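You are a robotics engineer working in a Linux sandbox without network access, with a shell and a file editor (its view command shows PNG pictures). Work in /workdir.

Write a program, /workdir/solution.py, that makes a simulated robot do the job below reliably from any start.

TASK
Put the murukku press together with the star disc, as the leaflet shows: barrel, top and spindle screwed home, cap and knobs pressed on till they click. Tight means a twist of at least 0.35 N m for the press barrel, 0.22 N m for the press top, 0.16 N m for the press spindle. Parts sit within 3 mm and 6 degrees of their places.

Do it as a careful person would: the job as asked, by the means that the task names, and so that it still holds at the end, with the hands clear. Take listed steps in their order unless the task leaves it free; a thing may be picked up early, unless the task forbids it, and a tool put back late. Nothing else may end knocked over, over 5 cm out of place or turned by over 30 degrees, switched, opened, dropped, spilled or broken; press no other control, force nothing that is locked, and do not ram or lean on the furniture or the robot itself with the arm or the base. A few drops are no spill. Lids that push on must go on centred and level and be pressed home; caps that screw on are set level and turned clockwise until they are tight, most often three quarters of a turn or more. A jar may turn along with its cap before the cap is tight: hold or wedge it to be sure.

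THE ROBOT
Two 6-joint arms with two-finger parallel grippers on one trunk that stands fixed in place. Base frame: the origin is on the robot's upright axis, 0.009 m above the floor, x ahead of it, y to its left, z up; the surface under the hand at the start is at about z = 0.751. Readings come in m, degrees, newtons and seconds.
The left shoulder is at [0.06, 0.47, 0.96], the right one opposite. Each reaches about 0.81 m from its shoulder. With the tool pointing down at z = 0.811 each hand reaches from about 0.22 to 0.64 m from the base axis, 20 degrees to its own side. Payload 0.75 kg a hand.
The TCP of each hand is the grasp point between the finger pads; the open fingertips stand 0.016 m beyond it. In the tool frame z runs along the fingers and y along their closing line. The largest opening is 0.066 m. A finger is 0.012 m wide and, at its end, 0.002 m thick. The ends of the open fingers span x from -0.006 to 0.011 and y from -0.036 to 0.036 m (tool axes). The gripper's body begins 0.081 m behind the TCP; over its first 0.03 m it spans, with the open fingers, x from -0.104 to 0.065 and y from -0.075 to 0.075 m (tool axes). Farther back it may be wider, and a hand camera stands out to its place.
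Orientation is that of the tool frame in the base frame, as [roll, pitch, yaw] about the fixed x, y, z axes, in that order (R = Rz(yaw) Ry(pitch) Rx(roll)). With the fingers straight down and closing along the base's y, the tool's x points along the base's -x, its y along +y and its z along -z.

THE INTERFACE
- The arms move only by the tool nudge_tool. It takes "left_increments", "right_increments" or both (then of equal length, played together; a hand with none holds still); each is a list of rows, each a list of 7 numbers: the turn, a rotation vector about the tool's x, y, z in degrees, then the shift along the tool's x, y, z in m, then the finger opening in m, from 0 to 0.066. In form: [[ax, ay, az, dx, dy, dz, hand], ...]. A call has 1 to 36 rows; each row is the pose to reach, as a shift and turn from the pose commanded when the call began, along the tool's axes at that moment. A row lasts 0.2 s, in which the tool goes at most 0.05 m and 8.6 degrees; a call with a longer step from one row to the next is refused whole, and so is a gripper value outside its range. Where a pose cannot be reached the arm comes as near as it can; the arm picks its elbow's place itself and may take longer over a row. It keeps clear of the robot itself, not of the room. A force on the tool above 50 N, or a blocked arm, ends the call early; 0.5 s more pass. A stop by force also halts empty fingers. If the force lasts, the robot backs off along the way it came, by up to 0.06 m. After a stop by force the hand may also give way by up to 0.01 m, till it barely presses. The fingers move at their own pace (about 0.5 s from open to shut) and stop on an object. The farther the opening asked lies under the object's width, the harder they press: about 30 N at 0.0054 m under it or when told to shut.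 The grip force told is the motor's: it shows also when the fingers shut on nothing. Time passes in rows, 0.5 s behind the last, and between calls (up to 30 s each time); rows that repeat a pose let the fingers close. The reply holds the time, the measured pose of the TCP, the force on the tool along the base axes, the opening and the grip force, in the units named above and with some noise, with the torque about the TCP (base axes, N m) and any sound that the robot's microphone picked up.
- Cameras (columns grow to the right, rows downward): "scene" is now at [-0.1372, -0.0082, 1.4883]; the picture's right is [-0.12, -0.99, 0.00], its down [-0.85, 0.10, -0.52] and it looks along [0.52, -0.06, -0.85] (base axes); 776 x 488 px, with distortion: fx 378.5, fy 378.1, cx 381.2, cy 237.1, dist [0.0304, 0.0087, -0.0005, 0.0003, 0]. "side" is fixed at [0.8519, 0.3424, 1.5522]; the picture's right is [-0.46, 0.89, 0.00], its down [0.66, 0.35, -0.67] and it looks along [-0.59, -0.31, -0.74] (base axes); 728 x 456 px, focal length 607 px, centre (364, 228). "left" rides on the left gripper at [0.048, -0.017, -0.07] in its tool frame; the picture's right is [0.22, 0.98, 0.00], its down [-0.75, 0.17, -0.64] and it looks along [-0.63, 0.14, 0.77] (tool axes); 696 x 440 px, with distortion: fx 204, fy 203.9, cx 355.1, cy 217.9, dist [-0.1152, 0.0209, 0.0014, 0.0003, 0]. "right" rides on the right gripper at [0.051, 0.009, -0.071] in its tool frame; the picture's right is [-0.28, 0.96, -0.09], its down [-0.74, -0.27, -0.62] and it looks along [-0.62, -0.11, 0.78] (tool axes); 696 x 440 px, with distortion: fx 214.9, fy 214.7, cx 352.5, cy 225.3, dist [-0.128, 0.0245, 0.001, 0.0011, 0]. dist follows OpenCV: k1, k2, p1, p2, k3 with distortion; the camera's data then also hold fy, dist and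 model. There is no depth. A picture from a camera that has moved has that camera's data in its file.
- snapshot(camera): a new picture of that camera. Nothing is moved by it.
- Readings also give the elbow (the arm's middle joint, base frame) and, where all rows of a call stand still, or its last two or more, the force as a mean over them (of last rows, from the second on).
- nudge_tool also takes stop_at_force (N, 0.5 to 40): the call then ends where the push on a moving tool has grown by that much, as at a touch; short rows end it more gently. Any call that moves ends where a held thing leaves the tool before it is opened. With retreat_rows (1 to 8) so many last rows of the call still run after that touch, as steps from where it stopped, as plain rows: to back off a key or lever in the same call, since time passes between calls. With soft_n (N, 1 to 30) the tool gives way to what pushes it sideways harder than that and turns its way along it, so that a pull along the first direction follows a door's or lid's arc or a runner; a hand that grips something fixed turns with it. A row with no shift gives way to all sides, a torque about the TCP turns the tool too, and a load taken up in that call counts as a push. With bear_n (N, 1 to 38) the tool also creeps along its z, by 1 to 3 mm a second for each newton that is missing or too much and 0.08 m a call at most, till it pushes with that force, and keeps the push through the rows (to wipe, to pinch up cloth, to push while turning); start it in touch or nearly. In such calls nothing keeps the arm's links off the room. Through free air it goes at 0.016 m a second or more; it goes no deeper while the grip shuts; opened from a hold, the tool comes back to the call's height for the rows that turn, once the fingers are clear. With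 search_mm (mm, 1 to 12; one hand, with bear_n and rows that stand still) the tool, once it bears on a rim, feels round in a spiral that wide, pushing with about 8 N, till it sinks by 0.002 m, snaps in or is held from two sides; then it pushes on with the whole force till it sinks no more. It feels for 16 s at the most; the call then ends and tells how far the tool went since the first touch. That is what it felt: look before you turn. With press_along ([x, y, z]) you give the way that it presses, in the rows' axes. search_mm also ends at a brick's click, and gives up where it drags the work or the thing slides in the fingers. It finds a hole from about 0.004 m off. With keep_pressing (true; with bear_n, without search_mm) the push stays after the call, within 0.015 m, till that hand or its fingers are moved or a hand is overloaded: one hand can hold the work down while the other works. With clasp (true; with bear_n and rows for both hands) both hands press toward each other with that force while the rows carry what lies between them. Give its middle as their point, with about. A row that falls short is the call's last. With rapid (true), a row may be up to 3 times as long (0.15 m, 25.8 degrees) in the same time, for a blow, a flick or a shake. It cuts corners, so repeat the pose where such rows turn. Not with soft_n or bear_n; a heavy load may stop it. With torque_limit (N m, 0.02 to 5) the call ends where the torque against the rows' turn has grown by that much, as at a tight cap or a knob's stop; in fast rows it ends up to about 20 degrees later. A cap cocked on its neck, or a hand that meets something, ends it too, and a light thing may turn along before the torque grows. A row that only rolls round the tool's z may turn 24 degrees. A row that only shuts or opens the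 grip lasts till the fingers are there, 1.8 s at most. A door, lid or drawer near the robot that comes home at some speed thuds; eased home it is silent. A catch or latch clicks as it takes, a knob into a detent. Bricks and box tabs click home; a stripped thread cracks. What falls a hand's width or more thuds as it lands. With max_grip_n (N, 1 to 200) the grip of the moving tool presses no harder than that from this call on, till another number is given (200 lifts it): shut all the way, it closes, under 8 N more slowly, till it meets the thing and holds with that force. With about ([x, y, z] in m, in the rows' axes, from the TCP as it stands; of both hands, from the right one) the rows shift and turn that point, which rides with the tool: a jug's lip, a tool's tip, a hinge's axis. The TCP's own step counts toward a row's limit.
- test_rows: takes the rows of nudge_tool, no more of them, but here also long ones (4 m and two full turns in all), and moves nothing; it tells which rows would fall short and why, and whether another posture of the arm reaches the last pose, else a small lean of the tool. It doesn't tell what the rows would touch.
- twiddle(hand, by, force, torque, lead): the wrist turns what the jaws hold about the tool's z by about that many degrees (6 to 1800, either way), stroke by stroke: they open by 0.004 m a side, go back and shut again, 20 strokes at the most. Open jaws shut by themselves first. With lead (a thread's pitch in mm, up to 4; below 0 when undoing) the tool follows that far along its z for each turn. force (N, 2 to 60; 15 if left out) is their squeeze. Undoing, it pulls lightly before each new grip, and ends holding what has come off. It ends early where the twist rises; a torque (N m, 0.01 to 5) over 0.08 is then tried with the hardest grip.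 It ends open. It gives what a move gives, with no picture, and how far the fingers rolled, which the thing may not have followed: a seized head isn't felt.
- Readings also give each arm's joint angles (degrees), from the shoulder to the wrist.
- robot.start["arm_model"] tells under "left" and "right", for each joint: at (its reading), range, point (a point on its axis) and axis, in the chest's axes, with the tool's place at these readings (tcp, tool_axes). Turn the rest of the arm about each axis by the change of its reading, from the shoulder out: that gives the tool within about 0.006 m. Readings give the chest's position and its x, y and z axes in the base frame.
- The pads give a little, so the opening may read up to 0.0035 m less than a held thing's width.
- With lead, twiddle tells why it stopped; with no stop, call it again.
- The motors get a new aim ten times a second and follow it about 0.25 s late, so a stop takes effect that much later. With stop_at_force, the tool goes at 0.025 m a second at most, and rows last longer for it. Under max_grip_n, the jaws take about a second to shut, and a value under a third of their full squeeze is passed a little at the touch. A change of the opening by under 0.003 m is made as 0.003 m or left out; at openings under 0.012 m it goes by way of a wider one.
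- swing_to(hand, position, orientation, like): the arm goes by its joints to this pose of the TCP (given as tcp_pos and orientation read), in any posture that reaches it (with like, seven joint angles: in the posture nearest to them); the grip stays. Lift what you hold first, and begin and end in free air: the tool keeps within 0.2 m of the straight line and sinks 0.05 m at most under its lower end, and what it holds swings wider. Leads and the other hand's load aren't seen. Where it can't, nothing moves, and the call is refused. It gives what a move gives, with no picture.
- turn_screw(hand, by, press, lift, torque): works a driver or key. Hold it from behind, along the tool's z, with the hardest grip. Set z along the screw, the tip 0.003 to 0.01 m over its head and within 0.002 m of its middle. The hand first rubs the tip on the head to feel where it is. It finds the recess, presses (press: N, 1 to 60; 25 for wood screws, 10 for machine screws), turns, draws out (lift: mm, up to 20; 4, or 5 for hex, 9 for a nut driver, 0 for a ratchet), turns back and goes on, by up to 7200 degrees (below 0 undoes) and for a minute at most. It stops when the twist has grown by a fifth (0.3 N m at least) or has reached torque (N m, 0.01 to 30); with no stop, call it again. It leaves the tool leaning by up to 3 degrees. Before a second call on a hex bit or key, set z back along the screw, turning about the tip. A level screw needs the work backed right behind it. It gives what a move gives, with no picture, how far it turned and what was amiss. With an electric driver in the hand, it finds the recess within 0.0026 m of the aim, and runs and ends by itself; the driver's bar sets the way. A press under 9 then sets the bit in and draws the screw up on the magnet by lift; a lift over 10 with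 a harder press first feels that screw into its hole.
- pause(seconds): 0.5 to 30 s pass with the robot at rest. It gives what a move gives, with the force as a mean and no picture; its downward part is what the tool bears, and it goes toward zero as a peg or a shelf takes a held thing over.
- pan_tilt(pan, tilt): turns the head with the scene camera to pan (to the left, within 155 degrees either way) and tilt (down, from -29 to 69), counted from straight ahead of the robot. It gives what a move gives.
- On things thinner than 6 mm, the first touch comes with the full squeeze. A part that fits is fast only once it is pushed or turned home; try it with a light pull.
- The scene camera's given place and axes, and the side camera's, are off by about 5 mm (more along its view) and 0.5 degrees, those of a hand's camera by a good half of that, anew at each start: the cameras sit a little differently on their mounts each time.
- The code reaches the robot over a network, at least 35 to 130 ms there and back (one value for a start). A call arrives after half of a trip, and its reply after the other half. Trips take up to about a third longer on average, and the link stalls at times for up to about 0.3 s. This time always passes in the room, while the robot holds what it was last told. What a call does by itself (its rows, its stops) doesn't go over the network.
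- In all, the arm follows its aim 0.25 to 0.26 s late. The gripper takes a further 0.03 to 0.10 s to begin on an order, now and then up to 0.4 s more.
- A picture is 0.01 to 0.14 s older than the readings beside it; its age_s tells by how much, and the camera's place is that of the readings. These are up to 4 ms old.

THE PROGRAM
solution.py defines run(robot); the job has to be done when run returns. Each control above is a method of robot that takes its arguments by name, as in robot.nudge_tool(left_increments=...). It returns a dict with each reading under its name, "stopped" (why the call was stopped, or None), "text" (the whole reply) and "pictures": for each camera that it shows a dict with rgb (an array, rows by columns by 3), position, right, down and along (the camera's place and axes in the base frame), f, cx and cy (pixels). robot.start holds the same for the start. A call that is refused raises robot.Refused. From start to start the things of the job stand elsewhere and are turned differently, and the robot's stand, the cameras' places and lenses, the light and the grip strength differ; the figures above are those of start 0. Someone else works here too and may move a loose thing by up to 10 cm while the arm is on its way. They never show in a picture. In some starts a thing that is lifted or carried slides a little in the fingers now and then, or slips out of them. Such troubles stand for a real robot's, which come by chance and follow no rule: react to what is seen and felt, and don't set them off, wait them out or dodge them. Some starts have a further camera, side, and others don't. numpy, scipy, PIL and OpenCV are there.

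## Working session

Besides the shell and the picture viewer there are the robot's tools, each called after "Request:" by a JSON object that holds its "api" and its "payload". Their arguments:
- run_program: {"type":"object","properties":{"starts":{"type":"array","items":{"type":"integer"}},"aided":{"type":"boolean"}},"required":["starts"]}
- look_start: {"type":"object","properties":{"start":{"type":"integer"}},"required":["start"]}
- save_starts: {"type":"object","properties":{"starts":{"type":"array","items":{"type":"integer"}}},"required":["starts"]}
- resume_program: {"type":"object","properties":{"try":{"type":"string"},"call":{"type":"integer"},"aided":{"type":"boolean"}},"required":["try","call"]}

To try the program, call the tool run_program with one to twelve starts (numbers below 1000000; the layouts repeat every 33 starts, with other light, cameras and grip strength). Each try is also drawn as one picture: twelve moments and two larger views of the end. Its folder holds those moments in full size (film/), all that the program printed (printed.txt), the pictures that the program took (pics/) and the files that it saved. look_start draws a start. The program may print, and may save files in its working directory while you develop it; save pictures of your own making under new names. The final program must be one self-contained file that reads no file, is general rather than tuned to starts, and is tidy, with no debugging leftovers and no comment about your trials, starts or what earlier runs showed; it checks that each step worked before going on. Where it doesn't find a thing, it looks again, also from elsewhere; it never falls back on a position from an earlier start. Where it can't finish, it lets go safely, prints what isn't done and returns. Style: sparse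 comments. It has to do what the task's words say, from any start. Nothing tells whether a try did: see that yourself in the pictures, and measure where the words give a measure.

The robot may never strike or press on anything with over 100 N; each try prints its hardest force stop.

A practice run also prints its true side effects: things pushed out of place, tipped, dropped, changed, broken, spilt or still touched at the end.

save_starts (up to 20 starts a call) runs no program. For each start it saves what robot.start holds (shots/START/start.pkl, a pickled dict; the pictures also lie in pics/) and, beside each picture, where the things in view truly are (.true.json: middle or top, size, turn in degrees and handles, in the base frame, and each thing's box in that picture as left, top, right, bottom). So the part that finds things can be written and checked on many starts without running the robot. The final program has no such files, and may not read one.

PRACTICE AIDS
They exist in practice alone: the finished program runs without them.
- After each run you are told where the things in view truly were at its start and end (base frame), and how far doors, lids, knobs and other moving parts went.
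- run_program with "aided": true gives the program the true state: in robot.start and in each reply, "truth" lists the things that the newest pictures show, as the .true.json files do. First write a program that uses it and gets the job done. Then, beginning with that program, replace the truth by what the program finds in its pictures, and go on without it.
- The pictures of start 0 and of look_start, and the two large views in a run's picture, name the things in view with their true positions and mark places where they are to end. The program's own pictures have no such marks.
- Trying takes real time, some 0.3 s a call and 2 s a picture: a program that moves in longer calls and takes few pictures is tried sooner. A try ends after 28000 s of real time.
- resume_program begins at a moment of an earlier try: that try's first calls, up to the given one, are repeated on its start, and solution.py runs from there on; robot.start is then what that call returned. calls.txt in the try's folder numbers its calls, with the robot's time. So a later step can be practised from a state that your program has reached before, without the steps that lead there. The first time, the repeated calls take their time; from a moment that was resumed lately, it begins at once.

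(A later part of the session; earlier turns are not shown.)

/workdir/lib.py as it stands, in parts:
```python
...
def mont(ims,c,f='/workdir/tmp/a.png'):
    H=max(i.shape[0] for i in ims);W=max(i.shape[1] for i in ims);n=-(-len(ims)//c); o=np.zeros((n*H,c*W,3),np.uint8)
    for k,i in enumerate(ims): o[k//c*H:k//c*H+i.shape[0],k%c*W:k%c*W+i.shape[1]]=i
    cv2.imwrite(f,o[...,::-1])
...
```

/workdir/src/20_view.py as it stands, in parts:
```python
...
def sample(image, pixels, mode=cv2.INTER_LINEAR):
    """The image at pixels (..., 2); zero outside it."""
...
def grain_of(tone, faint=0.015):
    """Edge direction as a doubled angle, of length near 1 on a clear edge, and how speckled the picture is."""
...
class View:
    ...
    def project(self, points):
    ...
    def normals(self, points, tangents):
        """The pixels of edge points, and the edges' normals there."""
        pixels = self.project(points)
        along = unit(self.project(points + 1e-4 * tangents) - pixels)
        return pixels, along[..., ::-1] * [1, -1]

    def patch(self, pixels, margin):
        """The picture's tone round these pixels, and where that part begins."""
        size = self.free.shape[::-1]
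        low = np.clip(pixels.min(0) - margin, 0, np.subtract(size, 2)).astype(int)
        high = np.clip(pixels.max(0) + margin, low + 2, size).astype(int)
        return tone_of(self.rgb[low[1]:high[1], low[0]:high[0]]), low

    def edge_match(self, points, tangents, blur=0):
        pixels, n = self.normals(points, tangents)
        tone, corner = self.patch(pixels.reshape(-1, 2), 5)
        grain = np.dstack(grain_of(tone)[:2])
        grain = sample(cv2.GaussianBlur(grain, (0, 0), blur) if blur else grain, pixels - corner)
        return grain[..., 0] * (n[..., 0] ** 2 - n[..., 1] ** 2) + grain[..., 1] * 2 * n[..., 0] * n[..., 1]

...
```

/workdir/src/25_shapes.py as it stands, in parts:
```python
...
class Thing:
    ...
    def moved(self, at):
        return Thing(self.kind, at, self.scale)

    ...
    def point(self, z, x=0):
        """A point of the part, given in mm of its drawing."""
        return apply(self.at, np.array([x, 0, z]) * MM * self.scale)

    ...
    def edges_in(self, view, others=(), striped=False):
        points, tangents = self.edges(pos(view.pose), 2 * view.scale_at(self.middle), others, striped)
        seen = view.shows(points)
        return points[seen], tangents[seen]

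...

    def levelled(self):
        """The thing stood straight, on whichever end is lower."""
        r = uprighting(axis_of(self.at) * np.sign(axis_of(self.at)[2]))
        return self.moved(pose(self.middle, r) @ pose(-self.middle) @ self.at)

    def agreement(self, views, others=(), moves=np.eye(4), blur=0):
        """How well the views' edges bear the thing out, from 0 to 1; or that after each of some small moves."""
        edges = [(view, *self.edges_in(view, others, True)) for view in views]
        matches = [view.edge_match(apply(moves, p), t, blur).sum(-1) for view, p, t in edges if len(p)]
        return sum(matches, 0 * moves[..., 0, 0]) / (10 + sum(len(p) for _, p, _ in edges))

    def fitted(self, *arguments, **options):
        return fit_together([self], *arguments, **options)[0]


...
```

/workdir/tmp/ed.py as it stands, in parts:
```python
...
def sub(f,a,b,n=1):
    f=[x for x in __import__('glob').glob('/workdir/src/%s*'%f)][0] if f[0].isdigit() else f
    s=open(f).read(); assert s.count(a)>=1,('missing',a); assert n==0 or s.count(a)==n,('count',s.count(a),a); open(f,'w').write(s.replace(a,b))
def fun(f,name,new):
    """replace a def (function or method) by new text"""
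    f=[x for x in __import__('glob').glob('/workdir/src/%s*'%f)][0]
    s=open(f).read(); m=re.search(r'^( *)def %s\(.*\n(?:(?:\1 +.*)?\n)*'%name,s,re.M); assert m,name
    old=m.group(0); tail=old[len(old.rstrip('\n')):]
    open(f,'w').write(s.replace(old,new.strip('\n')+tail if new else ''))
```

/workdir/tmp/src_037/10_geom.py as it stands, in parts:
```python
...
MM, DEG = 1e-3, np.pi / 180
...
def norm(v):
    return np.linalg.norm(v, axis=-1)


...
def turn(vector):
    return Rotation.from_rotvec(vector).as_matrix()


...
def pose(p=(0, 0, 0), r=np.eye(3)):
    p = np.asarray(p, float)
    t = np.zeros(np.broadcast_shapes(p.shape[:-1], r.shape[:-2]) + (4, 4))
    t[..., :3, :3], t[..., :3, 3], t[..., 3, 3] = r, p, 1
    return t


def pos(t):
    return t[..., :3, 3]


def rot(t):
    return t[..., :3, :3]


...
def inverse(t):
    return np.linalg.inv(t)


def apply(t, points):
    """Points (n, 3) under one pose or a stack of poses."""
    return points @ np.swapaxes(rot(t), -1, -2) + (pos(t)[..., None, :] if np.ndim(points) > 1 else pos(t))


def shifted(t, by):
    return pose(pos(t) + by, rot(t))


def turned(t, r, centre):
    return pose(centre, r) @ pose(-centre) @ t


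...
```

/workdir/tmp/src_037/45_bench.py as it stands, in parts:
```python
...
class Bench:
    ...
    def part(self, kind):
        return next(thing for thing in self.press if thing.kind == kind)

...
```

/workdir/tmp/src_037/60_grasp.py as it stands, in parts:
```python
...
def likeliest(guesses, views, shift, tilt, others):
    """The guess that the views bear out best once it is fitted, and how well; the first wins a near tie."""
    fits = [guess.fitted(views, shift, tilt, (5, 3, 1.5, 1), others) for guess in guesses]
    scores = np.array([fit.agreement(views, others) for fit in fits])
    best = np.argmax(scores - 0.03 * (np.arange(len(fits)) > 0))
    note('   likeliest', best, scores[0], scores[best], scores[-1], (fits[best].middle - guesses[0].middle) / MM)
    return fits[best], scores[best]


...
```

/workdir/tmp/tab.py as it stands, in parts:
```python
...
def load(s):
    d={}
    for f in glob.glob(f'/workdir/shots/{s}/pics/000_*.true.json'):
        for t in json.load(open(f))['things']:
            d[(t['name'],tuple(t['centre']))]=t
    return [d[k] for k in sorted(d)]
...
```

```bash
cd /workdir && cat src/70_fitting.py src/80_run.py; cat dev/rec.py dev/main.py
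```

```text
# ---------------------------------------------------------------- fitting a part

# The part that each goes on, and the heights on it (mm) where its foot enters, is let go and ends.
Seat = namedtuple('Seat', 'under entry rest home')
SEATS = {'disc': Seat('stand', 76, 82, 64.6), 'barrel': Seat('stand', 76, 72.8, 66.3), 'piston': Seat('barrel', 75, 25, 0),
         'top': Seat('barrel', 75, 69.2, 63.3), 'spindle': Seat('top', 32, 29.6, 9.9),
         'handle': Seat('spindle', 81, 70.6, 61), 'cap': Seat('spindle', 81, 75.3, 74.8), 'knob': Seat('handle', 24, 9, 8.5)}
# A thread's pitch, the height over which the part is gripped and its width there (mm), the twist when tight (N m), and
# how hard the hand can bear down (N): on the barrel and the top the fingertips find a ledge, on the spindle none.
Thread = namedtuple('Thread', 'pitch ledge width tight push')
THREADS = {'barrel': Thread(2, 17, 50, 0.35, 34), 'top': Thread(2, 16, 26, 0.22, 34), 'spindle': Thread(4.9, 50.5, 22, 0.16, 12)}
PIN = 53.1


class Fitting:
    """One part's way from the table to its place on the press."""

    def __init__(self, bench, kind):
        self.bench, self.bot, self.kind, self.seat = bench, bench.bot, kind, SEATS[kind]
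        self.arm, self.part, self.twist, self.x = None, None, 0, 0
        self.arc = 75 * (kind == 'spindle')
        self.rises = np.linspace(0, max(self.seat.entry - self.seat.rest, 0) + 24, 3) * MM
        self.onward = cache(self.onward)
        if kind == 'knob':
            away_from = next((t.middle for t in bench.press if t.kind == 'knob'), 0 * X)
            self.x = max((PIN, -PIN), key=lambda x: norm(bench.part('handle').point(0, x) - away_from))

    def spot(self, height):
        return self.bench.part(self.seat.under).point(height, self.x)

    def offset(self, part):
        """How far the part's foot is off the axis, and how high, in mm."""
        off = (pos(part.at) - self.spot(0)) / MM / self.bench.scale
        return norm(off[:2]), off[2]

    @property
    def carried(self):
        if not self.arm.holding:
            raise Trouble('it slipped out of the fingers')
        return self.arm.load.moved(self.arm.at @ self.arm.load.at)

    def onward(self, arm, hold):
        there = Thing(self.kind, pose(self.spot(self.seat.rest)), self.bench.scale)
        costs = grasp_costs(self.bench, arm, grasps(there, hold, LEANS, np.arange(0, 360, 15) * DEG),
                            opening_for(there, hold, 8), self.rises)
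        return with_arc(costs, self.arc // 15).min(1) + 1.3 * abs(LEANS - BEST_LEAN.get(self.kind, 40 * DEG))

    def fetch(self):
        bench = self.bench
        for _ in range(8):
            for arm in self.bot.arms:
                bench.park(arm)
            if not any(t.kind == self.kind for t in bench.loose):
                search(bench)
            things = [t for t in bench.loose if t.kind == self.kind]
            if not things:
                raise Trouble('it is not to be seen')
            grasp, rest = min((plan_grasp(bench, t, self.onward) for t in things), key=lambda g: g.cost), None
            if grasp.cost > 18:
                cost, first, place = min((plan_shift(bench, t, self.onward) for t in things), key=lambda plan: plan[0])
                if cost + 6 < grasp.cost:
                    grasp, rest = first, place
            if not grasp.arm:
                raise Trouble('no hand can take hold of it')
            note('  grasp', grasp.cost, grasp.arm.name, grasp.hold[:3], np.arccos(-axis_of(grasp.tool) @ axis_of(grasp.thing.at)) / DEG, bool(rest))
            self.arm = grasp.arm
            if pick_up(bench, grasp):
                if not rest:
                    return
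                set_down(bench, self.arm, rest)
        raise Trouble('it could not be picked up')

    def views(self, others):
        views = [arm.look() for arm in self.bot.arms if norm(pos(arm.at) - self.spot(self.seat.entry)) < 0.22]
        return sight_press(self.bench, views, others)

    def sight_load(self, widely=False):
        """Finds anew how the load sits in the fingers, as seen against its seat."""
        arm, part = self.arm, self.carried
        slips = grid([0, -12, 12, -26, 26, -42, 42], [0, -4, 4]) if widely else grid([0], [0, -3, 3])
        guesses = [part.moved(turned(part.at @ pose(along * MM * Z), turn(rot(arm.at)[:, 1] * angle * DEG),
                                     part.point(arm.hold.height))) for angle, along in slips]
        part, score = likeliest(guesses, self.views([part]), 2 * MM, (4 if widely else 1) * DEG, self.bench.press)
        note('  load', self.bot.robot.n, (pos(part.at) - self.spot(self.seat.entry)) / MM, part.tilt / DEG)
        if score < 0.12:
            raise Trouble('it is not seen in the fingers')
        arm.load = part.moved(inverse(arm.at) @ part.at)

    def aimed(self, height):
        """The tool pose, near the present one, that holds the load upright at this height over its seat."""
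        r = uprighting(axis_of(self.carried.at)) @ rot(self.arm.at)
        return pose(self.spot(height) - r @ pos(self.arm.load.at), r)

    def offer(self):
        """Brings the load over its seat, with the other hand looking on."""
        bench, arm = self.bench, self.arm
        for _ in range(3):
            bench.park(arm.other)
            tool = place_for(bench, arm, pose(self.spot(self.seat.rest)), self.rises, self.arc)
            bench.go(arm, arm.solve(shifted(tool, self.rises[-1] * Z), arm.solve(tool)[4]), arm.load)
            arm.plans = list(self.first_stroke(tool))
            bench.placed = [self.carried, arm.load.moved(tool @ arm.load.at)]
            watch(bench, arm.other, self.spot(self.seat.entry + 8))
            bench.placed = []
            self.sight_load(widely=True)
            if self.carried.tilt < 7 * DEG:
                return
        raise Trouble('it keeps slipping in the fingers')

    def lowest(self):
        """How low the load may be taken; the disc and the piston go as far as the fingers can follow."""
        if self.kind not in ('disc', 'piston'):
            return self.seat.rest - 2.5
        heights = np.arange(self.seat.rest + 5, self.seat.home, -0.5)
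        fingers = apply(np.array([self.aimed(h) for h in heights]), hand_balls(self.arm.opening + 6 * MM)[:, :3])
        room = self.bench.part(self.seat.under).distance(fingers).min(1)
        return heights[np.minimum.accumulate(room) > 2.5 * MM].min(initial=heights[0])

    def lower(self, aside):
        """Lets the load down into its seat. Tells if it went in."""
        arm, entry, lowest = self.arm, self.seat.entry, self.lowest()
        hover = max(entry + 2.8, lowest)
        arm.move(self.aimed(hover + 4), 0.006)
        self.sight_load()
        ok = arm.settle(shifted(self.aimed(hover), aside), self.spot(hover), 10, up=1.4 * MM)
        note('  settled', ok, (pos(self.carried.at) - self.spot(entry)) / MM)
        if self.kind == 'disc':
            return self.offset(self.carried)[0] < 0.9
        bias, stalls, height = arm.bias, 0, self.offset(self.carried)[1]
        while stalls < 6 and height > lowest + 1.5:
            goal = max(height - (2.5 if height > entry - 4 else 6), lowest)
            arm.creep(shifted(self.aimed(goal), aside), self.spot(goal))
            height, before = self.offset(self.carried)[1], height
            stalls = 0 if before - height > 0.5 else stalls + (1 if height > entry + 1.2 else 3)
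            note('    down', (pos(self.carried.at) - self.spot(entry)) / MM, arm.force[2])
        arm.bias = bias
        self.sight_load()
        return self.seated()

    def seated(self):
        """Tells if the load is in its seat. The spindle's thread may catch at its very tip, which a light pull shows."""
        arm, (off, height), (_, entry, rest, _) = self.arm, self.offset(self.carried), self.seat
        deep = height < rest + min(2.2, 0.55 * (entry - rest))
        if self.kind == 'spindle' and off < 2 and not deep and height < entry + 1.5:
            arm.follow(arm.line_to(shifted(arm.at, 0.014 * Z), 0.004))
            return self.offset(self.carried)[1] < height + 3.5
        return off < 2 and deep

    def first_stroke(self, tool):
        """The postures of a clockwise turn from this tool pose, as far as the arm gets."""
        path = self.arm.solve(turned(tool, about(2, -np.arange(0, self.arc + 1, STRIDE) * DEG), self.spot(0)), self.arm.q[4])
        good = (self.arm.slack(path) > 0) & (abs(np.diff(path, axis=0, prepend=path[:1])).max(1) < 30 * DEG)
        good &= self.bench.gaps(self.arm, path, self.arm.opening + 0.01).min(1) > 2 * MM
        return path[:max(np.cumprod(good).sum(), 1)]

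    def insert(self):
        arm = self.arm
        self.offer()
        self.bot.heard = ''
        for reach, heading in [(0, 0), (0, 0), (0.8, 0), (0.8, 120), (0.8, 240), (1.3, 60), (1.3, 180), (1.3, 300)]:
            if self.lower(reach * MM * about(2, heading * DEG)[:, 0]):
                break
        else:
            raise Trouble('it does not go in')
        if self.arc:
            arm.follow(self.first_stroke(self.aimed(self.seat.rest - 3)))
        if self.kind == 'cap':
            self.push(38)
        self.part, self.bench.placed = self.carried, [self.carried]
        draw_back(arm, arm.opening + (0.006 if self.kind == 'piston' else 0.011))
        self.inspect()

    def inspect(self):
        """Finds how the part sits on the press."""
        (_, entry, rest, home), height = self.seat, self.offset(self.part)[1]
        heights = [np.clip(height, home, entry)] if self.kind in THREADS else sorted({home, min(rest, entry), height})
        upright = uprighting(axis_of(self.part.at)) @ rot(self.part.at)
        guesses = [self.part.moved(pose(self.spot(height), upright)) for height in heights]
        views = self.views(guesses[:1])
        guesses = [self.part.moved(pose(self.spot(height), about(2, yaw * DEG) @ upright))
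                   for height, yaw in grid(heights, range(0, 180 if self.kind == 'handle' else 1, 6))]
        part, score = likeliest(guesses, views, np.array([0.7, 0.7, 3]) * MM, np.array([1.5, 1.5, 4]) * DEG, self.bench.press)
        note('  INSPECT', self.bot.robot.n, self.offset(part)[0], self.offset(part)[1] - self.seat.home, part.tilt / DEG, score)
        if score < (0.25 if self.kind in ('barrel', 'top') else 0.16):
            raise Trouble('it is not seen on the press')
        self.part, self.bench.placed = part, [part]

    @property
    def home(self):
        off, height = self.offset(self.part)
        return off < 2.2 and abs(height - self.seat.home) < 2.2 and self.part.tilt < 5 * DEG

    def push(self, most):
        """Presses down ever harder till it clicks; off the axis, a little inward and clockwise, so the press stays put."""
        arm = self.arm
        aim, q, start, calm = arm.aim, arm.q, pos(arm.at), min(arm.force[2], 4)
        inward = (self.bench.press[0].middle - self.spot(0)) * [1, 1, 0] / (PIN * MM)
        for asked in np.arange(2, most, 2.5):
            drift = (pos(arm.at) - start) * [1, 1, 0]
            note('    push', asked, (pos(arm.at) - start) / MM, arm.force[2], self.bot.heard)
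            if 'snap' in self.bot.heard or arm.force[2] - calm > most or norm(drift) > 5 * MM:
                break
            force = asked * (0.2 * inward + 0.1 * np.cross(Z, inward) - Z) - 0.6 * drift / MM
            if arm.send([aim + arm.bending(q, np.r_[force, 0, 0, 0])] * 3):
                break
        arm.follow([q])

    def clear(self):
        """Parks both arms, the one farther from the press first."""
        for arm in sorted(self.bot.arms, key=lambda arm: arm is self.arm):
            self.bench.park(arm)

    def look_again(self):
        watch(self.bench, self.arm.other, self.spot(self.seat.entry))
        self.inspect()

    def screw(self):
        """Turns the part, stroke by stroke, down its thread. Returns the twist that it took in the end."""
        bench, (pitch, ledge, width, tight, push), home = self.bench, THREADS[self.kind], self.seat.home
        width, height = width * MM * bench.scale, self.offset(self.part)[1]
        opening, rise = min(width + 0.014, WIDE), self.part.height - ledge * MM + 0.01
        self.clear()
        arm, stroke = self.arm, _ = plan_strokes(bench, self.part, ledge, opening)
        # The twist is read true only with the wrist in the plane of the arm.
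        aside = np.cross(axis_of(stroke), unit(self.spot(0) - arm.shoulder))[:, 2]
        probe = np.argmin(abs(aside[1:-1]) - 1e-4 * np.arange(len(stroke) - 2))
        lead, counted, limit, best, tries, snug = pitch * STRIDE / 360, height, tight + 0.05, 0, 0, False
        for number in range(60):
            to_go = int((min(height, counted + 1) - home) / lead)
            ending = snug or to_go < probe + 8
            last = probe if ending else min(len(stroke) - 1, to_go)
            first = last if snug else max(last - max(to_go, 10), 0)
            start = shifted(stroke[first], self.spot(height))
            if number:
                back = np.linspace(done, first, abs(done - first) + 1).round().astype(int)
                arm.track(arm.solve(shifted(stroke[back], self.spot(height + 4)), 1), 0)
            else:
                come_down(bench, arm, start, opening, rise, 1)
            arm.move(start)
            arm.settle(start, pos(start), 3, across=0.6 * MM, up=MM)
            if abs(arm.grip(0) - width + MM) > 3 * MM:
                raise Trouble('the fingers did not close on it')
            sunk = lead * np.arange(last - first + 1)
            path = arm.solve(shifted(stroke[first:last + 1], self.spot(height) - sunk[:, None] * MM * Z), 1)
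            stopped = not snug and arm.follow(path, 2, 4, torque_limit=limit)
            reached = norm(path - arm.q).argmin()
            height, counted, done = height - sunk[reached], min(counted, height) - 0.7 * sunk[reached], first + reached
            note('  stroke', self.bot.robot.n, height + sunk[reached] - home, reached, last - first, step_between(arm.tool(path[reached]), arm.at)[:3] / MM, arm.twist(self.spot(0)), arm.opening / MM, stopped and self.bot.reply['stopped'][:30])
            due = snug or ending and not stopped and (min(height, counted + 1) < home - 0.3 or arm.twist(self.spot(0)) > 0.13)
            twist = self.tighten(tight + 0.17, push) if due else 0
            best, tries = max(best, twist), tries + (twist > min(tight - 0.03, 0.2))
            if twist > tight + 0.17 - 0.04 * tries or tries > 3 or counted < home - 1 - 1.5 * pitch:
                break
            snug, limit = stopped and height < home + 1.5, limit + 0.07 * stopped
            arm.grip(opening)
            arm.anchor()
            part = self.part.moved(pose(self.spot(max(height, home))))
            views = self.views([part])
            part = part.moved(pose(self.spot(max(height, home))))
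            self.part = part.fitted(views, np.array([0.1, 0.1, 2]) * MM, others=bench.press)
            height = np.clip(self.offset(self.part)[1], home, self.seat.entry)
        draw_back(arm, opening, rise)
        self.part = self.part.moved(pose(self.spot(max(height, home))))
        bench.placed = [self.part]
        note('  TIGHT', twist)
        return best

    def tighten(self, wanted, most):
        """Twists the gripped part, bearing down harder while the stand turns along. Returns the twist that it took."""
        arm, foot, start, twists, push = self.arm, self.spot(0), self.arm.at, [0, 0], most / 3
        ahead = arm.relaxed() - arm.q
        for step in range(16):
            tool = turned(start, about(2, -1.25 * step * DEG), foot)
            drift = pos(arm.at) - pos(tool)
            q = arm.solve(shifted(tool, max(drift[2], -6 * MM) * Z), 1)
            force = -push * Z - 0.5 * drift * [1, 1, 0] / MM
            if arm.send([q + ahead + arm.bending(q, np.r_[force, 0, 0, 0])] * 4):
                break
            twists.append(arm.twist(foot))
            note('    twist', step, arm.twist(foot), push, arm.force, (step_between(start, arm.at) / np.r_[[MM] * 3, [DEG] * 3])[[0, 1, 2, 5]])
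            if min(twists[-2:]) > wanted or step > 3 and max(twists[-3:]) < 0.12:
                break
            push = min(push + min(most / 8 * (twists[-1] < twists[-2] + 0.1), 0.6 * (38 - norm(arm.force))), most)
        arm.send([arm.q + ahead] * 2)
        self.bench.press = [t.moved(shifted(t.at, drift * [1, 1, 0])) for t in self.bench.press]
        return sorted(twists)[-2]

    def drop_handle(self):
        """Pushes the bar round with a fingertip, so that the handle drops once it matches the hexagon."""
        angles = heading_of(rot(self.part.at)[:, 0]) + np.linspace(50, -50, 46) * DEG
        self.clear()
        self.bench.placed = []
        paths = [self.spot(self.seat.rest + 3.5) + 0.026 * self.bench.scale * about(2, angles + end)[..., 0] for end in (0, np.pi)]
        arm, tools = self.arm, _ = plan_touch(self.bench, paths)
        self.bench.placed = [self.part]
        come_down(self.bench, arm, tools[0], 0)
        arm.move(tools[0], 0.005)
        arm.settle(tools[0], pos(tools[0]), 3, across=MM, up=0.7 * MM)
        arm.follow(arm.solve(tools, arm.q[4]))
        draw_back(arm, 0)
        arm.grip(WIDE)
        self.look_again()

    def press_on(self, most):
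        """Presses on the part's top with shut fingertips."""
        self.clear()
        arm, (tool,) = self.arm, _ = plan_touch(self.bench, [apply(self.part.at, self.part.height * Z[None])])
        come_down(self.bench, arm, tool, 0)
        arm.move(shifted(tool, 0.004 * Z), 0.005)
        arm.settle(shifted(tool, 0.003 * Z), pos(tool), 4, across=0.6 * MM)
        arm.move(shifted(tool, -0.002 * Z), 0.002)
        self.push(most)
        draw_back(arm, 0)
        arm.grip(WIDE)
        self.look_again()

    def pinch(self):
        """Squeezes the knob onto the bar between the fingers; a push from above would lever the cap off."""
        self.clear()
        arm, tool = self.arm, _ = plan_pinch(self.bench, (self.spot(0) + self.part.point(31)) / 2)
        arm.grip(WIDE)
        self.bench.go(arm, arm.solve(tool @ pose(-0.035 * Z), arm.solve(tool)[4]))
        arm.move(tool)
        arm.settle(tool, pos(tool), 3, across=0.8 * MM, up=MM)
        arm.grip(0)
        arm.send([arm.aim] * 4)
        note('  pinch', arm.name, step_between(tool, arm.at)[:3] / MM, arm.opening / MM / self.bench.scale, self.bot.heard)
        draw_back(arm, WIDE, 0.035)
        self.look_again()

    def fasten(self, attempt):
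        if self.kind in THREADS:
            if not self.home or self.twist < THREADS[self.kind].tight:
                self.twist = self.screw()
                self.look_again()
            if self.twist < THREADS[self.kind].tight:
                raise Trouble('it is not tight')
        elif self.kind == 'handle' and not self.home:
            self.drop_handle()
        elif self.kind in ('cap', 'knob') and 'snap' not in self.bot.heard:
            if self.kind == 'knob' and attempt % 3 < 2:
                self.pinch()
            else:
                self.press_on(40)
            if 'snap' not in self.bot.heard:
                raise Trouble('it did not click')
        elif not self.home:
            self.press_on(6)
        if not self.home:
            raise Trouble('it does not sit in its place')

    def recover(self):
        """Frees the hands and finds out where the part has got to."""
        bench, arm = self.bench, self.arm
        if arm and arm.load and (not arm.holding or self.seated()):
            part, arm.load = arm.load.moved(arm.at @ arm.load.at), None
            self.part = part if self.offset(part)[0] < 30 else None
        free_hands(bench)
        if bench.lost:
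            search(bench)
        if self.part:
            bench.placed = [self.part.moved(pose(self.spot(min(self.offset(self.part)[1], self.seat.entry)), rot(self.part.at)))]
            for arm in self.bot.arms:
                watch(bench, arm, self.spot(self.seat.entry))
            try:
                self.inspect()
            except Trouble:
                self.part = self.part if bench.lost or self.twist else None
            self.clear()
        if bench.lost:
            raise Trouble('the press is not to be seen')
        if self.part and (self.part.tilt > 6 * DEG or self.offset(self.part)[0] > 3) and self.kind != 'disc':
            bench.loose.append(self.part)
            self.part = None
        bench.placed = [self.part] if self.part else []

    def carry_out(self):
        for attempt in range(7):
            try:
                if attempt:
                    self.recover()
                if not self.part:
                    self.fetch()
                    self.insert()
                self.fasten(attempt)
                break
            except Trouble as trouble:
                print(f'{self.kind}: {trouble}')
                note('TROUBLE', self.bot.robot.n, trouble)
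        else:
            raise Trouble(f'the {self.kind} could not be fitted')
        yaw = heading_of(rot(self.part.at)[:, 0])
        height = (self.offset(self.part)[1] + self.seat.home) / 2
        self.bench.press.append(self.part.moved(pose(self.spot(height), about(2, yaw))))
        self.bench.placed = []
        self.clear()
        if self.kind == 'knob' and 'pop' in self.bot.heard:
            cap = Fitting(self.bench, 'cap')
            cap.part, self.bot.heard = self.bench.part('cap'), ''
            self.bench.press.remove(cap.part)
            cap.carry_out()


def run(robot):
    bench = Bench(Bot(robot))
    try:
        survey(bench)
        for kind in STEPS:
            Fitting(bench, kind).carry_out()
        print('The press is put together.')
    except Trouble as trouble:
        print(f'Stopped: {trouble}. Not done:', ', '.join(STEPS[max(len(bench.press) - 1, 0):]))
        with suppress(Trouble):
            free_hands(bench)

import pickle as _pk, os as _os, traceback as _tb, time as _time
np.set_printoptions(precision=2, suppress=True, linewidth=220)
class Rec:
    def __init__(s, robot):
        s._r = robot; s.Refused = robot.Refused; s.start = dict(robot.start); s.n = 0; s.f = open('log.pkl', 'wb'); s.truth = {}
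        s._log('start', {}, s.start)
    def _log(s, name, kw, rep):
        r = dict(rep); r['pictures'] = {c: {k: v for k, v in p.items() if k != 'rgb'} for c, p in (rep.get('pictures') or {}).items()}
        if rep.get('truth'): s.truth = rep['truth']
        _pk.dump((s.n, name, kw, r), s.f); s.f.flush()
    def __getattr__(s, name):
        def f(**kw):
            s.n += 1; rep = getattr(s._r, name)(**kw); s._log(name, kw, rep); return rep
        return f
_out = open('out.txt', 'w')
def _fmt(x): return "%.3g" % x if isinstance(x, (float, np.floating)) else "(" + " ".join(map(_fmt, x)) + ")" if isinstance(x, (tuple, list)) else str(x)
def say(*a): print(*map(_fmt, a), file=_out, flush=True)

_B = []
_N = {'stand': 'press stand', 'disc': 'star disc', 'piston': 'press piston', 'handle': 'cross handle', 'barrel': 'press barrel', 'top': 'press top', 'spindle': 'press spindle', 'cap': 'spindle cap', 'knob': 'wooden knob'}
def note(*a):
    b = _B[0]; T = b.bot.robot.truth; x = []
    if T and a[0].strip() in ('load', 'INSPECT', 'TIGHT', 'TROUBLE', 'stroke'):
        st = [t for t in T if t['name'] == 'press stand']; k = STEPS[min(len(b.press) - 1, 8)]; ps = [t for t in T if t['name'] == _N[k]]
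        if st and ps:
            p = max(ps, key=lambda t: t['centre'][2]); x = ['T', np.int32(np.round((np.array(p['centre']) - st[0]['centre']) / MM)), 'y%d t%d' % (p['yaw'], p['tilt']), 'S', np.int32(np.round(np.array(st[0]['centre'][:2]) / MM)), 'y%d' % st[0]['yaw']]
    say(*[np.round(v, 1) if isinstance(v, np.ndarray) else v for v in a], *x)
def _key(r): return 'mark_%d_%d_%d.pkl' % (r['clock'], r['left_tcp_pos'][2] * 1e3, r['right_tcp_pos'][2] * 1e3)
def mark(b, name):
    r = b.bot.call('pause', seconds=.5); tt = lambda l: [(t.kind, t.at, t.scale) for t in l]
    _pk.dump((r['clock'], r['left_tcp_pos'] + r['right_tcp_pos'], b.level, b.scale, b.card, b.front, tt(b.press), tt(b.loose), [(x.at, x.half * 2 / MM) for x in b.boards],
              [{k: getattr(a, k) for k in ('errors', 'aim', 'bias', 'going', 'asked', 'white', 'parked')} | {'eye': vars(a.eye) | {'chain': None}} for a in b.bot.arms],
              {k: b.bot.robot.start[k] for k in ('arm_model', 'pictures', 'chest position')}), open('mark_%d.pkl' % b.bot.robot.n, 'wb'))
    say('MARK', name, b.bot.robot.n, 'clock', int(r['clock']), 'real', int(_time.time() - _T0))
def restore(robot):
    import glob
    S = [_pk.load(open(f, 'rb')) for f in glob.glob('/workdir/runs/%s*/mark_*.pkl' % open('/workdir/tmp/from').read().strip())]; r = robot.start
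    S = min(S, key=lambda s: abs(s[0] - r['clock']) + 1e3 * norm(np.subtract(s[1], r['left_tcp_pos'] + r['right_tcp_pos']))); say('resumed', S[0], r['clock'])
    r.update(S[-1]); b = Bench(Bot(robot)); b.level, b.scale, b.card, b.front = S[2:6]; b.unseen = 0
    b.press, b.loose = [[Thing(*t) for t in l] for l in S[6:8]]; b.boards = [Slab(*x) for x in S[8]]
    for a, d in zip(b.bot.arms, S[9]): vars(a.eye).update(d.pop('eye')); vars(a).update(d)
    return b
_T0 = _time.time()
def run(robot):
    robot = Rec(robot)
    try:
        if robot.start['clock'] > 1: bench = restore(robot); _B.append(bench)
        else: bench = Bench(Bot(robot)); _B.append(bench); survey(bench); mark(bench, 'survey')
        for kind in STEPS[len(bench.press) - 1:]:
            say('====', kind); Fitting(bench, kind).carry_out(); mark(bench, kind)
        say('ALL DONE')
    except Exception:
        say(*[l for l in _tb.format_exc().split('\n') if '~' not in l and '^' not in l][-5:])
```

```bash
cd /workdir && nproc && free -g | head -2 && cat tmp/ld.py && cat tmp/ld2.py && cat lib.py && ls runs | tail -20
```

```text
2
               total        used        free      shared  buff/cache   available
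Mem:               3           0           3           0           0           3
from lib import *
import re,glob
N={'disc':'star disc','piston':'press piston','handle':'cross handle','barrel':'press barrel','top':'press top','spindle':'press spindle','cap':'spindle cap','knob':'wooden knob'}
def cases(d,what='load',first=True):
    L=readlog('runs/'+d); st=L[0][3]; ch={n:Chain(st,n) for n in('left','right')}; out=[]; new=False
    for line in open('runs/%s/out.txt'%d):
        w=line.split()
        if not w: continue
        if w[0]=='MARK':
            S=pickle.load(open('runs/%s/mark_%s.pkl'%(d,w[2]),'rb'))
            for c,a in zip(ch.values(),S[9]): c.errors=a['errors']
            s0=[t for l in [l for l in L if l[0]<=int(w[2])] for t in l[3].get('truth') or [] if t['name']=='press stand'][-1]['centre']
        if w[0]=='====': kind=w[1]
        if w[0]=='grasp': arm=w[2]; hold=float(w[3][1:]); new=True
        if w[0]==what and (new or not first):
            new=False; n=int(w[1]); V=[]
            last=[l[3] for l in [l for l in L if l[0]<n] if 'left_joint angles' in l[3]][-1]
            for l in [l for l in L if n-1<=l[0]<=n]:
                for c,p in l[3]['pictures'].items():
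                    if l[1]!='snapshot': continue
                    o='left' if c=='right' else 'right'
                    v=View(dict(p,rgb=cv2.imread(p['file'])[...,::-1]),ch[c],ch[c].joints(last),last[c+'_opening']); v.mask_fingers((ch[o].tool(ch[o].joints(last)),last[o+'_opening'])); V.append(v)
            T=[l[3]['truth'] for l in [l for l in L if l[0]<=n] if l[3].get('truth') and {'press stand',N[kind]}<={t['name'] for t in l[3]['truth']}][-1]
            s1=[t for t in T if t['name']=='press stand'][0]['centre']; p=max([t for t in T if t['name']==N[kind]],key=lambda t:t['centre'][2])
            out.append(dict(d=d,n=n,kind=kind,hold=hold,tool=ch[arm].tool(ch[arm].joints(last)),views=V,press=[Thing(k,shifted(at,np.subtract(s1,s0)),s) for k,at,s in S[6]],rel=np.subtract(p['centre'],s1),tilt=p['tilt'],yaw=p['yaw'],scale=S[3]))
    return out
RUNS=['034_start1','034_start17','036_start0','036_start17','037_start6','037_start16']
if __name__=='__main__':
    C=[c for d in RUNS for c in cases(d)]
    class B: lost=False
    for c in C:
        b=B(); b.press=c['press']; t=Thing(c['kind'],pose(r=about(2,c['yaw']*DEG)),c['scale']); t=t.moved(shifted(t.at,b.press[0].middle+c['rel']-t.middle))
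        c['raw']=c['views']; c['views']=sight_press(b,c['views'],[t]); c['press']=b.press; t=t.moved(shifted(t.at,b.press[0].middle+c['rel']-t.middle)); 
        G=[t.moved(turned(t.at,turn(np.array([x,y,0])*DEG),t.middle)) for x,y in grid([0,-4,4],[0,-4,4])]
        f,s=likeliest(G,c['views'],2*MM,4*DEG,b.press); c['ref']=f
        print(c['d'],c['n'],c['kind'],'t',c['tilt'],'fit %.1f'%(f.tilt/DEG),(f.middle-t.middle)/MM,'%.2f'%s) if c['kind']=='spindle' or s<.4 or c['tilt']>3 else 0
    pickle.dump(C,open('tmp/ld.pkl','wb'))
from tmp.ld import *
C=[c for d in RUNS for c in cases(d)]
class B: lost=False
ims=[]
for c in C:
    b=B(); b.press=c['press']; t=Thing(c['kind'],pose(r=about(2,c['yaw']*DEG)),c['scale']); t=t.moved(shifted(t.at,b.press[0].middle+c['rel']-t.middle))
    c['raw']=c['views']
    try: c['views']=sight_press(b,c['views'],[t])
    except Trouble: print('lost',c['d'],c['n'],c['kind']); continue
    c['press']=b.press; t=t.moved(shifted(t.at,b.press[0].middle+c['rel']-t.middle))
    G=[t.moved(turned(t.at,turn(np.array([x,y,0])*DEG),t.middle)) for x,y in grid([0,-4,4],[0,-4,4])]
    f,s=likeliest(G,c['views'],2*MM,4*DEG,b.press); c['ref']=f; c['s']=s
    if c['kind']=='spindle' or s<.3:
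        print(c['d'],c['n'],c['kind'],len(c['views']),'%.2f'%s,'press %.2f'%[n for n in NOTES if n[0]=='   press'][-1][2])
        for v in c['views']:
            u=v.project(f.middle); M=np.array([[1.3,0,130-1.3*u[0]],[0,1.3,130-1.3*u[1]]]); im=cv2.warpAffine(v.rgb,M,(260,260))
            for p in (v.project(f.edges_in(v,[],True)[0])*1.3+M[:,2]).round().astype(int): cv2.circle(im,tuple(p.tolist()),0,(255,0,0))
            ims.append(im)
mont(ims[:24],6); pickle.dump([c for c in C if 'ref' in c],open('tmp/ld.pkl','wb'))
import glob as _g, pickle, time, sys, os
for _f in sorted(_g.glob('/workdir/src/[0-9]*.py')): exec(compile(open(_f).read(), _f, 'exec'))
np.set_printoptions(precision=2,suppress=True,linewidth=200)
from tmp.tab import load as truth_of
def readlog(dir):
    L=[]; f=open(dir+'/log.pkl','rb')
    while True:
        try: L.append(pickle.load(f))
        except EOFError: break
    files={c:sorted(_g.glob(f'{dir}/pics/*_{c}.png'),key=lambda x:int(os.path.basename(x).split('_')[0])) for c in('left','right','scene','side')}
    for l in L:
        for c,p in l[3]['pictures'].items(): p['file']=files[c].pop(0) if files[c] else None
    return L
def logviews(L,ch):
    V=[]
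    for n,name,kw,r in L:
        if 'left_joint angles' in r: last=r
        for c,p in r['pictures'].items():
            if name=='start': continue
            k=ch.get(c); v=View(dict(p,rgb=cv2.imread(p['file'])[...,::-1]),k,k and k.joints(last),k and last[c+'_opening']); v.n=n; v.truth=r.get('truth'); v.file=p['file']; V.append(v)
    return V
def mont(ims,c,f='/workdir/tmp/a.png'):
    H=max(i.shape[0] for i in ims);W=max(i.shape[1] for i in ims);n=-(-len(ims)//c); o=np.zeros((n*H,c*W,3),np.uint8)
    for k,i in enumerate(ims): o[k//c*H:k//c*H+i.shape[0],k%c*W:k%c*W+i.shape[1]]=i
    cv2.imwrite(f,o[...,::-1])
def surveyed(dir):
    """calibrated survey views, cached"""
    L=readlog(dir); st=L[0][3]; ch={n:Chain(st,n) for n in('left','right')}
    V=logviews(L,ch); V=V[:29]; f=dir+'/cal.pkl'
    if not os.path.exists(f):
        card=find_card(V[0])[0]; r=calibrate(V,list(ch.values()),card); pickle.dump((card,r,[v.pose for v in V],{n:c.errors for n,c in ch.items()}),open(f,'wb'))
    card,r,P,E=pickle.load(open(f,'rb'))
    for v,p in zip(V,P): v.pose=p
    for n in ch: ch[n].errors=E[n]
    for v in V[1:]: v.mask_fingers()
    return V,ch,card_through(r[0],card),r
NAMES={'press stand':'stand','star disc':'disc','pinhole disc':'disc','ribbon disc':'disc','press piston':'piston','cross handle':'handle','press barrel':'barrel','press top':'top','press spindle':'spindle','spindle cap':'cap','wooden knob':'knob','disc board':'tray','spindle board':'board'}
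def trues(st):
    o={}
    for t in truth_of(st):
        if t['name'] in NAMES: o.setdefault(NAMES[t['name']],[]).append(t)
    return o
NOTES=[]
def note(*a): NOTES.append(a)
def draw(im,proj,things,eye,col=(255,0,0),sp=.001):
    for t in things:
        for u in proj(t.edges(eye(t),sp)[0]).round().astype(int):
            if 0<=u[1]<im.shape[0] and 0<=u[0]<im.shape[1]: im[u[1],u[0]]=col
026_start4
026_start5
026_start6
026_start7
027_start2
027_start5
028_start6
029_start6
030_start6
031_start6
032_start6
033_start6
034_start1
034_start17
035_start0
035_start17
036_start0
036_start17
037_start16
037_start6
```

```bash
cd /workdir && ./py tmp/ld2.py 2>&1 | tail -20; ls -la tmp/a.png
```

```text
034_start1 429 spindle 2 0.34 press 0.47
034_start17 701 spindle 2 0.26 press 0.42
036_start0 423 spindle 2 0.27 press 0.49
036_start17 573 spindle 2 0.19 press 0.46
037_start6 549 spindle 2 0.27 press 0.48
037_start16 598 spindle 2 0.13 press 0.41
-rw-r--r-- 1 agent agent 1046578 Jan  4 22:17 tmp/a.png
```

View /workdir/tmp/a.png

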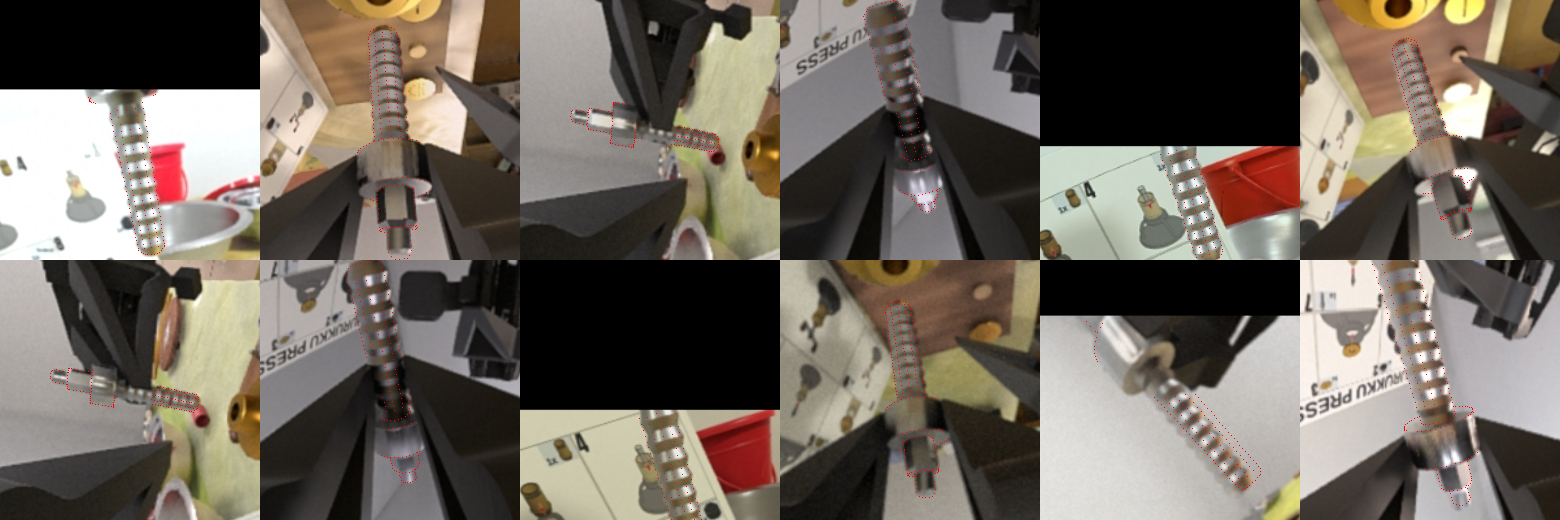

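```bash
cd /workdir && cat tmp/ed.py && cat > tmp/e5.py <<'EOF'
from tmp.ed import *
fun('20','edge_match','''    def edge_match(self, points, tangents, moves, blur):
        """How many of these edge points lie on like edges of the picture, after each of some small moves."""
        n, pixels = self.normals(points, tangents)[1], self.project(apply(moves, points))
        tone, corner = self.patch(pixels.reshape(-1, 2), 5)
        grain = np.dstack(grain_of(tone)[:2])
        grain = sample(cv2.GaussianBlur(grain, (0, 0), blur) if blur else grain, pixels - corner)
        return grain[..., 0] @ (n[:, 0] ** 2 - n[:, 1] ** 2) + grain[..., 1] @ (2 * n[:, 0] * n[:, 1])
''')
sub('25',"view.edge_match(apply(moves, p), t, blur).sum(-1)","view.edge_match(p, t, moves, blur)")
sub('25','''    def fitted(self''','''    def scanned(self, views, others, pivot, spread):
        """The thing after the move that suits the views best, of shifts and turns about so large in the pivot's frame."""
        chance, steps = np.random.default_rng(), np.zeros((1, 6))
        for share, blur in ((1, 2), (0.4, 1.5), (0.2, 1), (0.1, 0.7)):
            steps = np.vstack([steps, chance.choice(steps, 800) + share * spread * chance.normal(size=(800, 6))])
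            moves = pivot @ pose(steps[:, :3], turn(steps[:, 3:])) @ inverse(pivot)
            order = np.argsort(-self.agreement(views, others, moves, blur))
            steps = steps[order[:16]]
        return self.moved(moves[order[0]] @ self.at)

    def fitted(self''')
EOF
./py tmp/e5.py && cat > tmp/ld3.py <<'EOF'
from lib import *
C=pickle.load(open('tmp/ld.pkl','rb')); ims=[]
for c in C:
    if c['kind']!='spindle': continue
    f=c['ref']; V=c['views']; o=[]; t0=time.time()
    for k in range(4):
        g=f.scanned(V,c['press'],pose(f.point(c['hold']),rot(c['tool'])),np.r_[2.5*MM,1*MM,2.5*MM,4*DEG,6*DEG,4*DEG])
        h=g.fitted(V,MM,2*DEG,(1.5,1,1),c['press']); o.append((h.agreement(V,c['press']),g.agreement(V,c['press']),h))
    b=max(o,key=lambda x:x[0])[2]
    print(c['d'],'%.2f'%c['s'],['%.2f/%.2f %.1f'%(a,s,norm(pos(h.at)-pos(b.at))/MM) for a,s,h in o],(pos(b.at)-pos(f.at))/MM,'t %.1f %d'%(b.tilt/DEG,c['tilt']),'%.1fs'%((time.time()-t0)/4))
    for v in V:
        u=v.project(b.middle); M=np.array([[1.3,0,130-1.3*u[0]],[0,1.3,130-1.3*u[1]]]); im=cv2.warpAffine(v.rgb,M,(260,260))
        for p in (v.project(b.edges_in(v,[])[0])*1.3+M[:,2]).round().astype(int): cv2.circle(im,tuple(p.tolist()),0,(255,0,0))
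        ims.append(im)
mont(ims[-6:],6)
EOF
./py tmp/ld3.py
```

```text
import re
def sub(f,a,b,n=1):
    f=[x for x in __import__('glob').glob('/workdir/src/%s*'%f)][0] if f[0].isdigit() else f
    s=open(f).read(); assert s.count(a)>=1,('missing',a); assert n==0 or s.count(a)==n,('count',s.count(a),a); open(f,'w').write(s.replace(a,b))
def fun(f,name,new):
    """replace a def (function or method) by new text"""
    f=[x for x in __import__('glob').glob('/workdir/src/%s*'%f)][0]
    s=open(f).read(); m=re.search(r'^( *)def %s\(.*\n(?:(?:\1 +.*)?\n)*'%name,s,re.M); assert m,name
    old=m.group(0); tail=old[len(old.rstrip('\n')):]
    open(f,'w').write(s.replace(old,new.strip('\n')+tail if new else ''))
034_start1 0.34 ['0.35/0.35 0.1', '0.34/0.35 0.1', '0.35/0.35 0.0', '0.34/0.35 0.0'] [ 0.29 -0.15  0.01] t 0.9 1 0.3s
034_start17 0.26 ['0.27/0.27 0.3', '0.27/0.27 0.0', '0.27/0.27 0.1', '0.27/0.26 0.1'] [-0.16  0.25  0.07] t 0.3 0 0.3s
036_start0 0.27 ['0.32/0.33 0.0', '0.31/0.31 0.1', '0.32/0.32 0.1', '0.32/0.31 0.1'] [ 1.35 -0.01  0.67] t 3.4 3 0.3s
036_start17 0.19 ['0.23/0.21 0.1', '0.23/0.22 0.0', '0.23/0.22 0.1', '0.23/0.22 0.0'] [-0.51  0.93  0.33] t 0.5 0 0.3s
037_start6 0.27 ['0.30/0.30 0.1', '0.30/0.30 0.2', '0.30/0.30 0.1', '0.30/0.30 0.0'] [ 0.23 -0.04  0.37] t 1.7 2 0.3s
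037_start16 0.13 ['0.24/0.23 0.1', '0.25/0.24 0.0', '0.24/0.25 0.0', '0.23/0.23 0.2'] [2.1  5.72 1.34] t 4.5 5 0.3s
```

```bash
cd /workdir && cat > tmp/e6.py <<'EOF'
from tmp.ed import *
fun('25','scanned','''    def scanned(self, views, shift, tilt, others):
        """The thing after the move that suits the views best, of many with shifts and tilts about so large."""
        chance, steps, spread = np.random.default_rng(), np.zeros((1, 6)), np.r_[shift * np.ones(3), tilt * np.ones(3)]
        for share, blur in ((1, 2), (0.5, 2), (0.25, 1.3), (0.1, 0.7)):
            steps = np.vstack([steps, chance.choice(steps, 1000) + share * spread * chance.normal(size=(1000, 6))])
            moves = pose(self.middle + steps[:, :3], turn(steps[:, 3:])) @ pose(-self.middle)
            order = np.argsort(0.002 * norm(steps / (spread + 1e-9)) ** 2 - self.agreement(views, others, moves, blur))
            steps = steps[order[:20]]
        return self.moved(moves[order[0]] @ self.at)
''')
fun('25','levelled','')
sub('60',"fits = [guess.fitted(views, shift, tilt, (5, 3, 1.5, 1), others) for guess in guesses]",
 "fits = [guess.scanned(views, shift, tilt, others).fitted(views, shift, tilt, (2, 1.3, 1), others) for guess in guesses]")
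EOF
./py tmp/e6.py && cat > tmp/ld4.py <<'EOF'
from lib import *
C=pickle.load(open('tmp/ld.pkl','rb')); rng=np.random.default_rng(1); R={}
t0=time.time();n=0
for c in C:
    V=c['views']; f,s=likeliest([c['ref']]*2,V,2.5*MM,5*DEG,c['press']); o=[]
    for k in range(3 if c['kind']=='spindle' else 1):
        p=f.point(c['hold']); part=f.moved(shifted(turned(f.at,turn(rot(c['tool'])@np.r_[rng.normal()*3,rng.uniform(-35,35),rng.normal()*3]*DEG),p),rng.normal(size=3)*2*MM))
        G=[part.moved(turned(part.at,turn(rot(c['tool'])[:,1]*a*DEG),part.point(c['hold']))) for a in (0,-10,10,-20,20,-31,31,-43,43)]
        h,a=likeliest(G,V,2.5*MM,4*DEG,c['press']); o.append('%.2f:%.1f'%(a,norm(pos(h.at)-pos(f.at))/MM)); n+=1
    R.setdefault(c['kind'],[]).append('%.2f/%.2f t%.0f/%d '%(c['s'],s,f.tilt/DEG,c['tilt'])+' '.join(o))
for k in R: print(k,' | '.join(R[k]))
print((time.time()-t0)/n)
EOF
./py tmp/ld4.py
```

```text
disc 0.72/0.72 t0/0 0.72:0.0 | 0.71/0.71 t1/0 0.72:0.0 | 0.67/0.67 t1/1 0.67:0.0 | 0.69/0.68 t1/0 0.69:0.1 | 0.71/0.71 t0/0 0.72:0.7 | 0.70/0.70 t1/0 0.70:0.0
barrel 0.41/0.42 t1/0 0.41:0.1 | 0.38/0.39 t2/1 0.39:0.1 | 0.39/0.38 t1/1 0.38:0.3 | 0.44/0.43 t1/1 0.44:0.2 | 0.37/0.37 t1/1 0.37:0.9 | 0.38/0.38 t2/1 0.37:0.3
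piston 0.52/0.52 t1/0 0.52:0.0 | 0.52/0.52 t1/1 0.51:0.0 | 0.48/0.49 t0/0 0.49:0.2 | 0.55/0.55 t0/1 0.55:0.0 | 0.50/0.50 t1/1 0.50:0.0 | 0.55/0.55 t0/1 0.55:0.1
top 0.49/0.49 t1/0 0.49:0.0 | 0.46/0.46 t1/1 0.47:0.0 | 0.44/0.44 t1/1 0.43:1.5 | 0.43/0.44 t1/1 0.45:0.5 | 0.40/0.40 t1/0 0.39:0.0 | 0.33/0.34 t3/0 0.35:1.8
spindle 0.34/0.34 t1/1 0.35:0.4 0.35:0.0 0.35:0.0 | 0.26/0.27 t0/0 0.27:0.1 0.26:0.2 0.27:0.1 | 0.27/0.31 t3/3 0.32:0.1 0.32:0.2 0.32:0.2 | 0.19/0.22 t0/0 0.23:0.1 0.23:0.1 0.23:0.1 | 0.27/0.30 t2/2 0.30:0.5 0.30:0.2 0.30:0.5 | 0.13/0.25 t4/5 0.24:0.3 0.25:0.1 0.23:0.3
handle 0.49/0.50 t2/1 0.50:0.1 | 0.51/0.51 t0/1 0.52:0.1 | 0.51/0.52 t1/1 0.49:0.7
cap 0.63/0.64 t3/0 0.64:0.0 | 0.59/0.60 t4/0 0.61:0.5 | 0.60/0.60 t6/1 0.59:0.3
knob 0.61/0.60 t2/2 0.60:0.0 | 0.63/0.64 t1/1 0.64:0.0 | 0.37/0.48 t23/35 0.64:1.1 | 0.62/0.63 t2/1 0.62:0.0 | 0.60/0.60 t1/1 0.60:0.9 | 0.69/0.70 t1/1 0.70:0.0
3.3054730229907565
```

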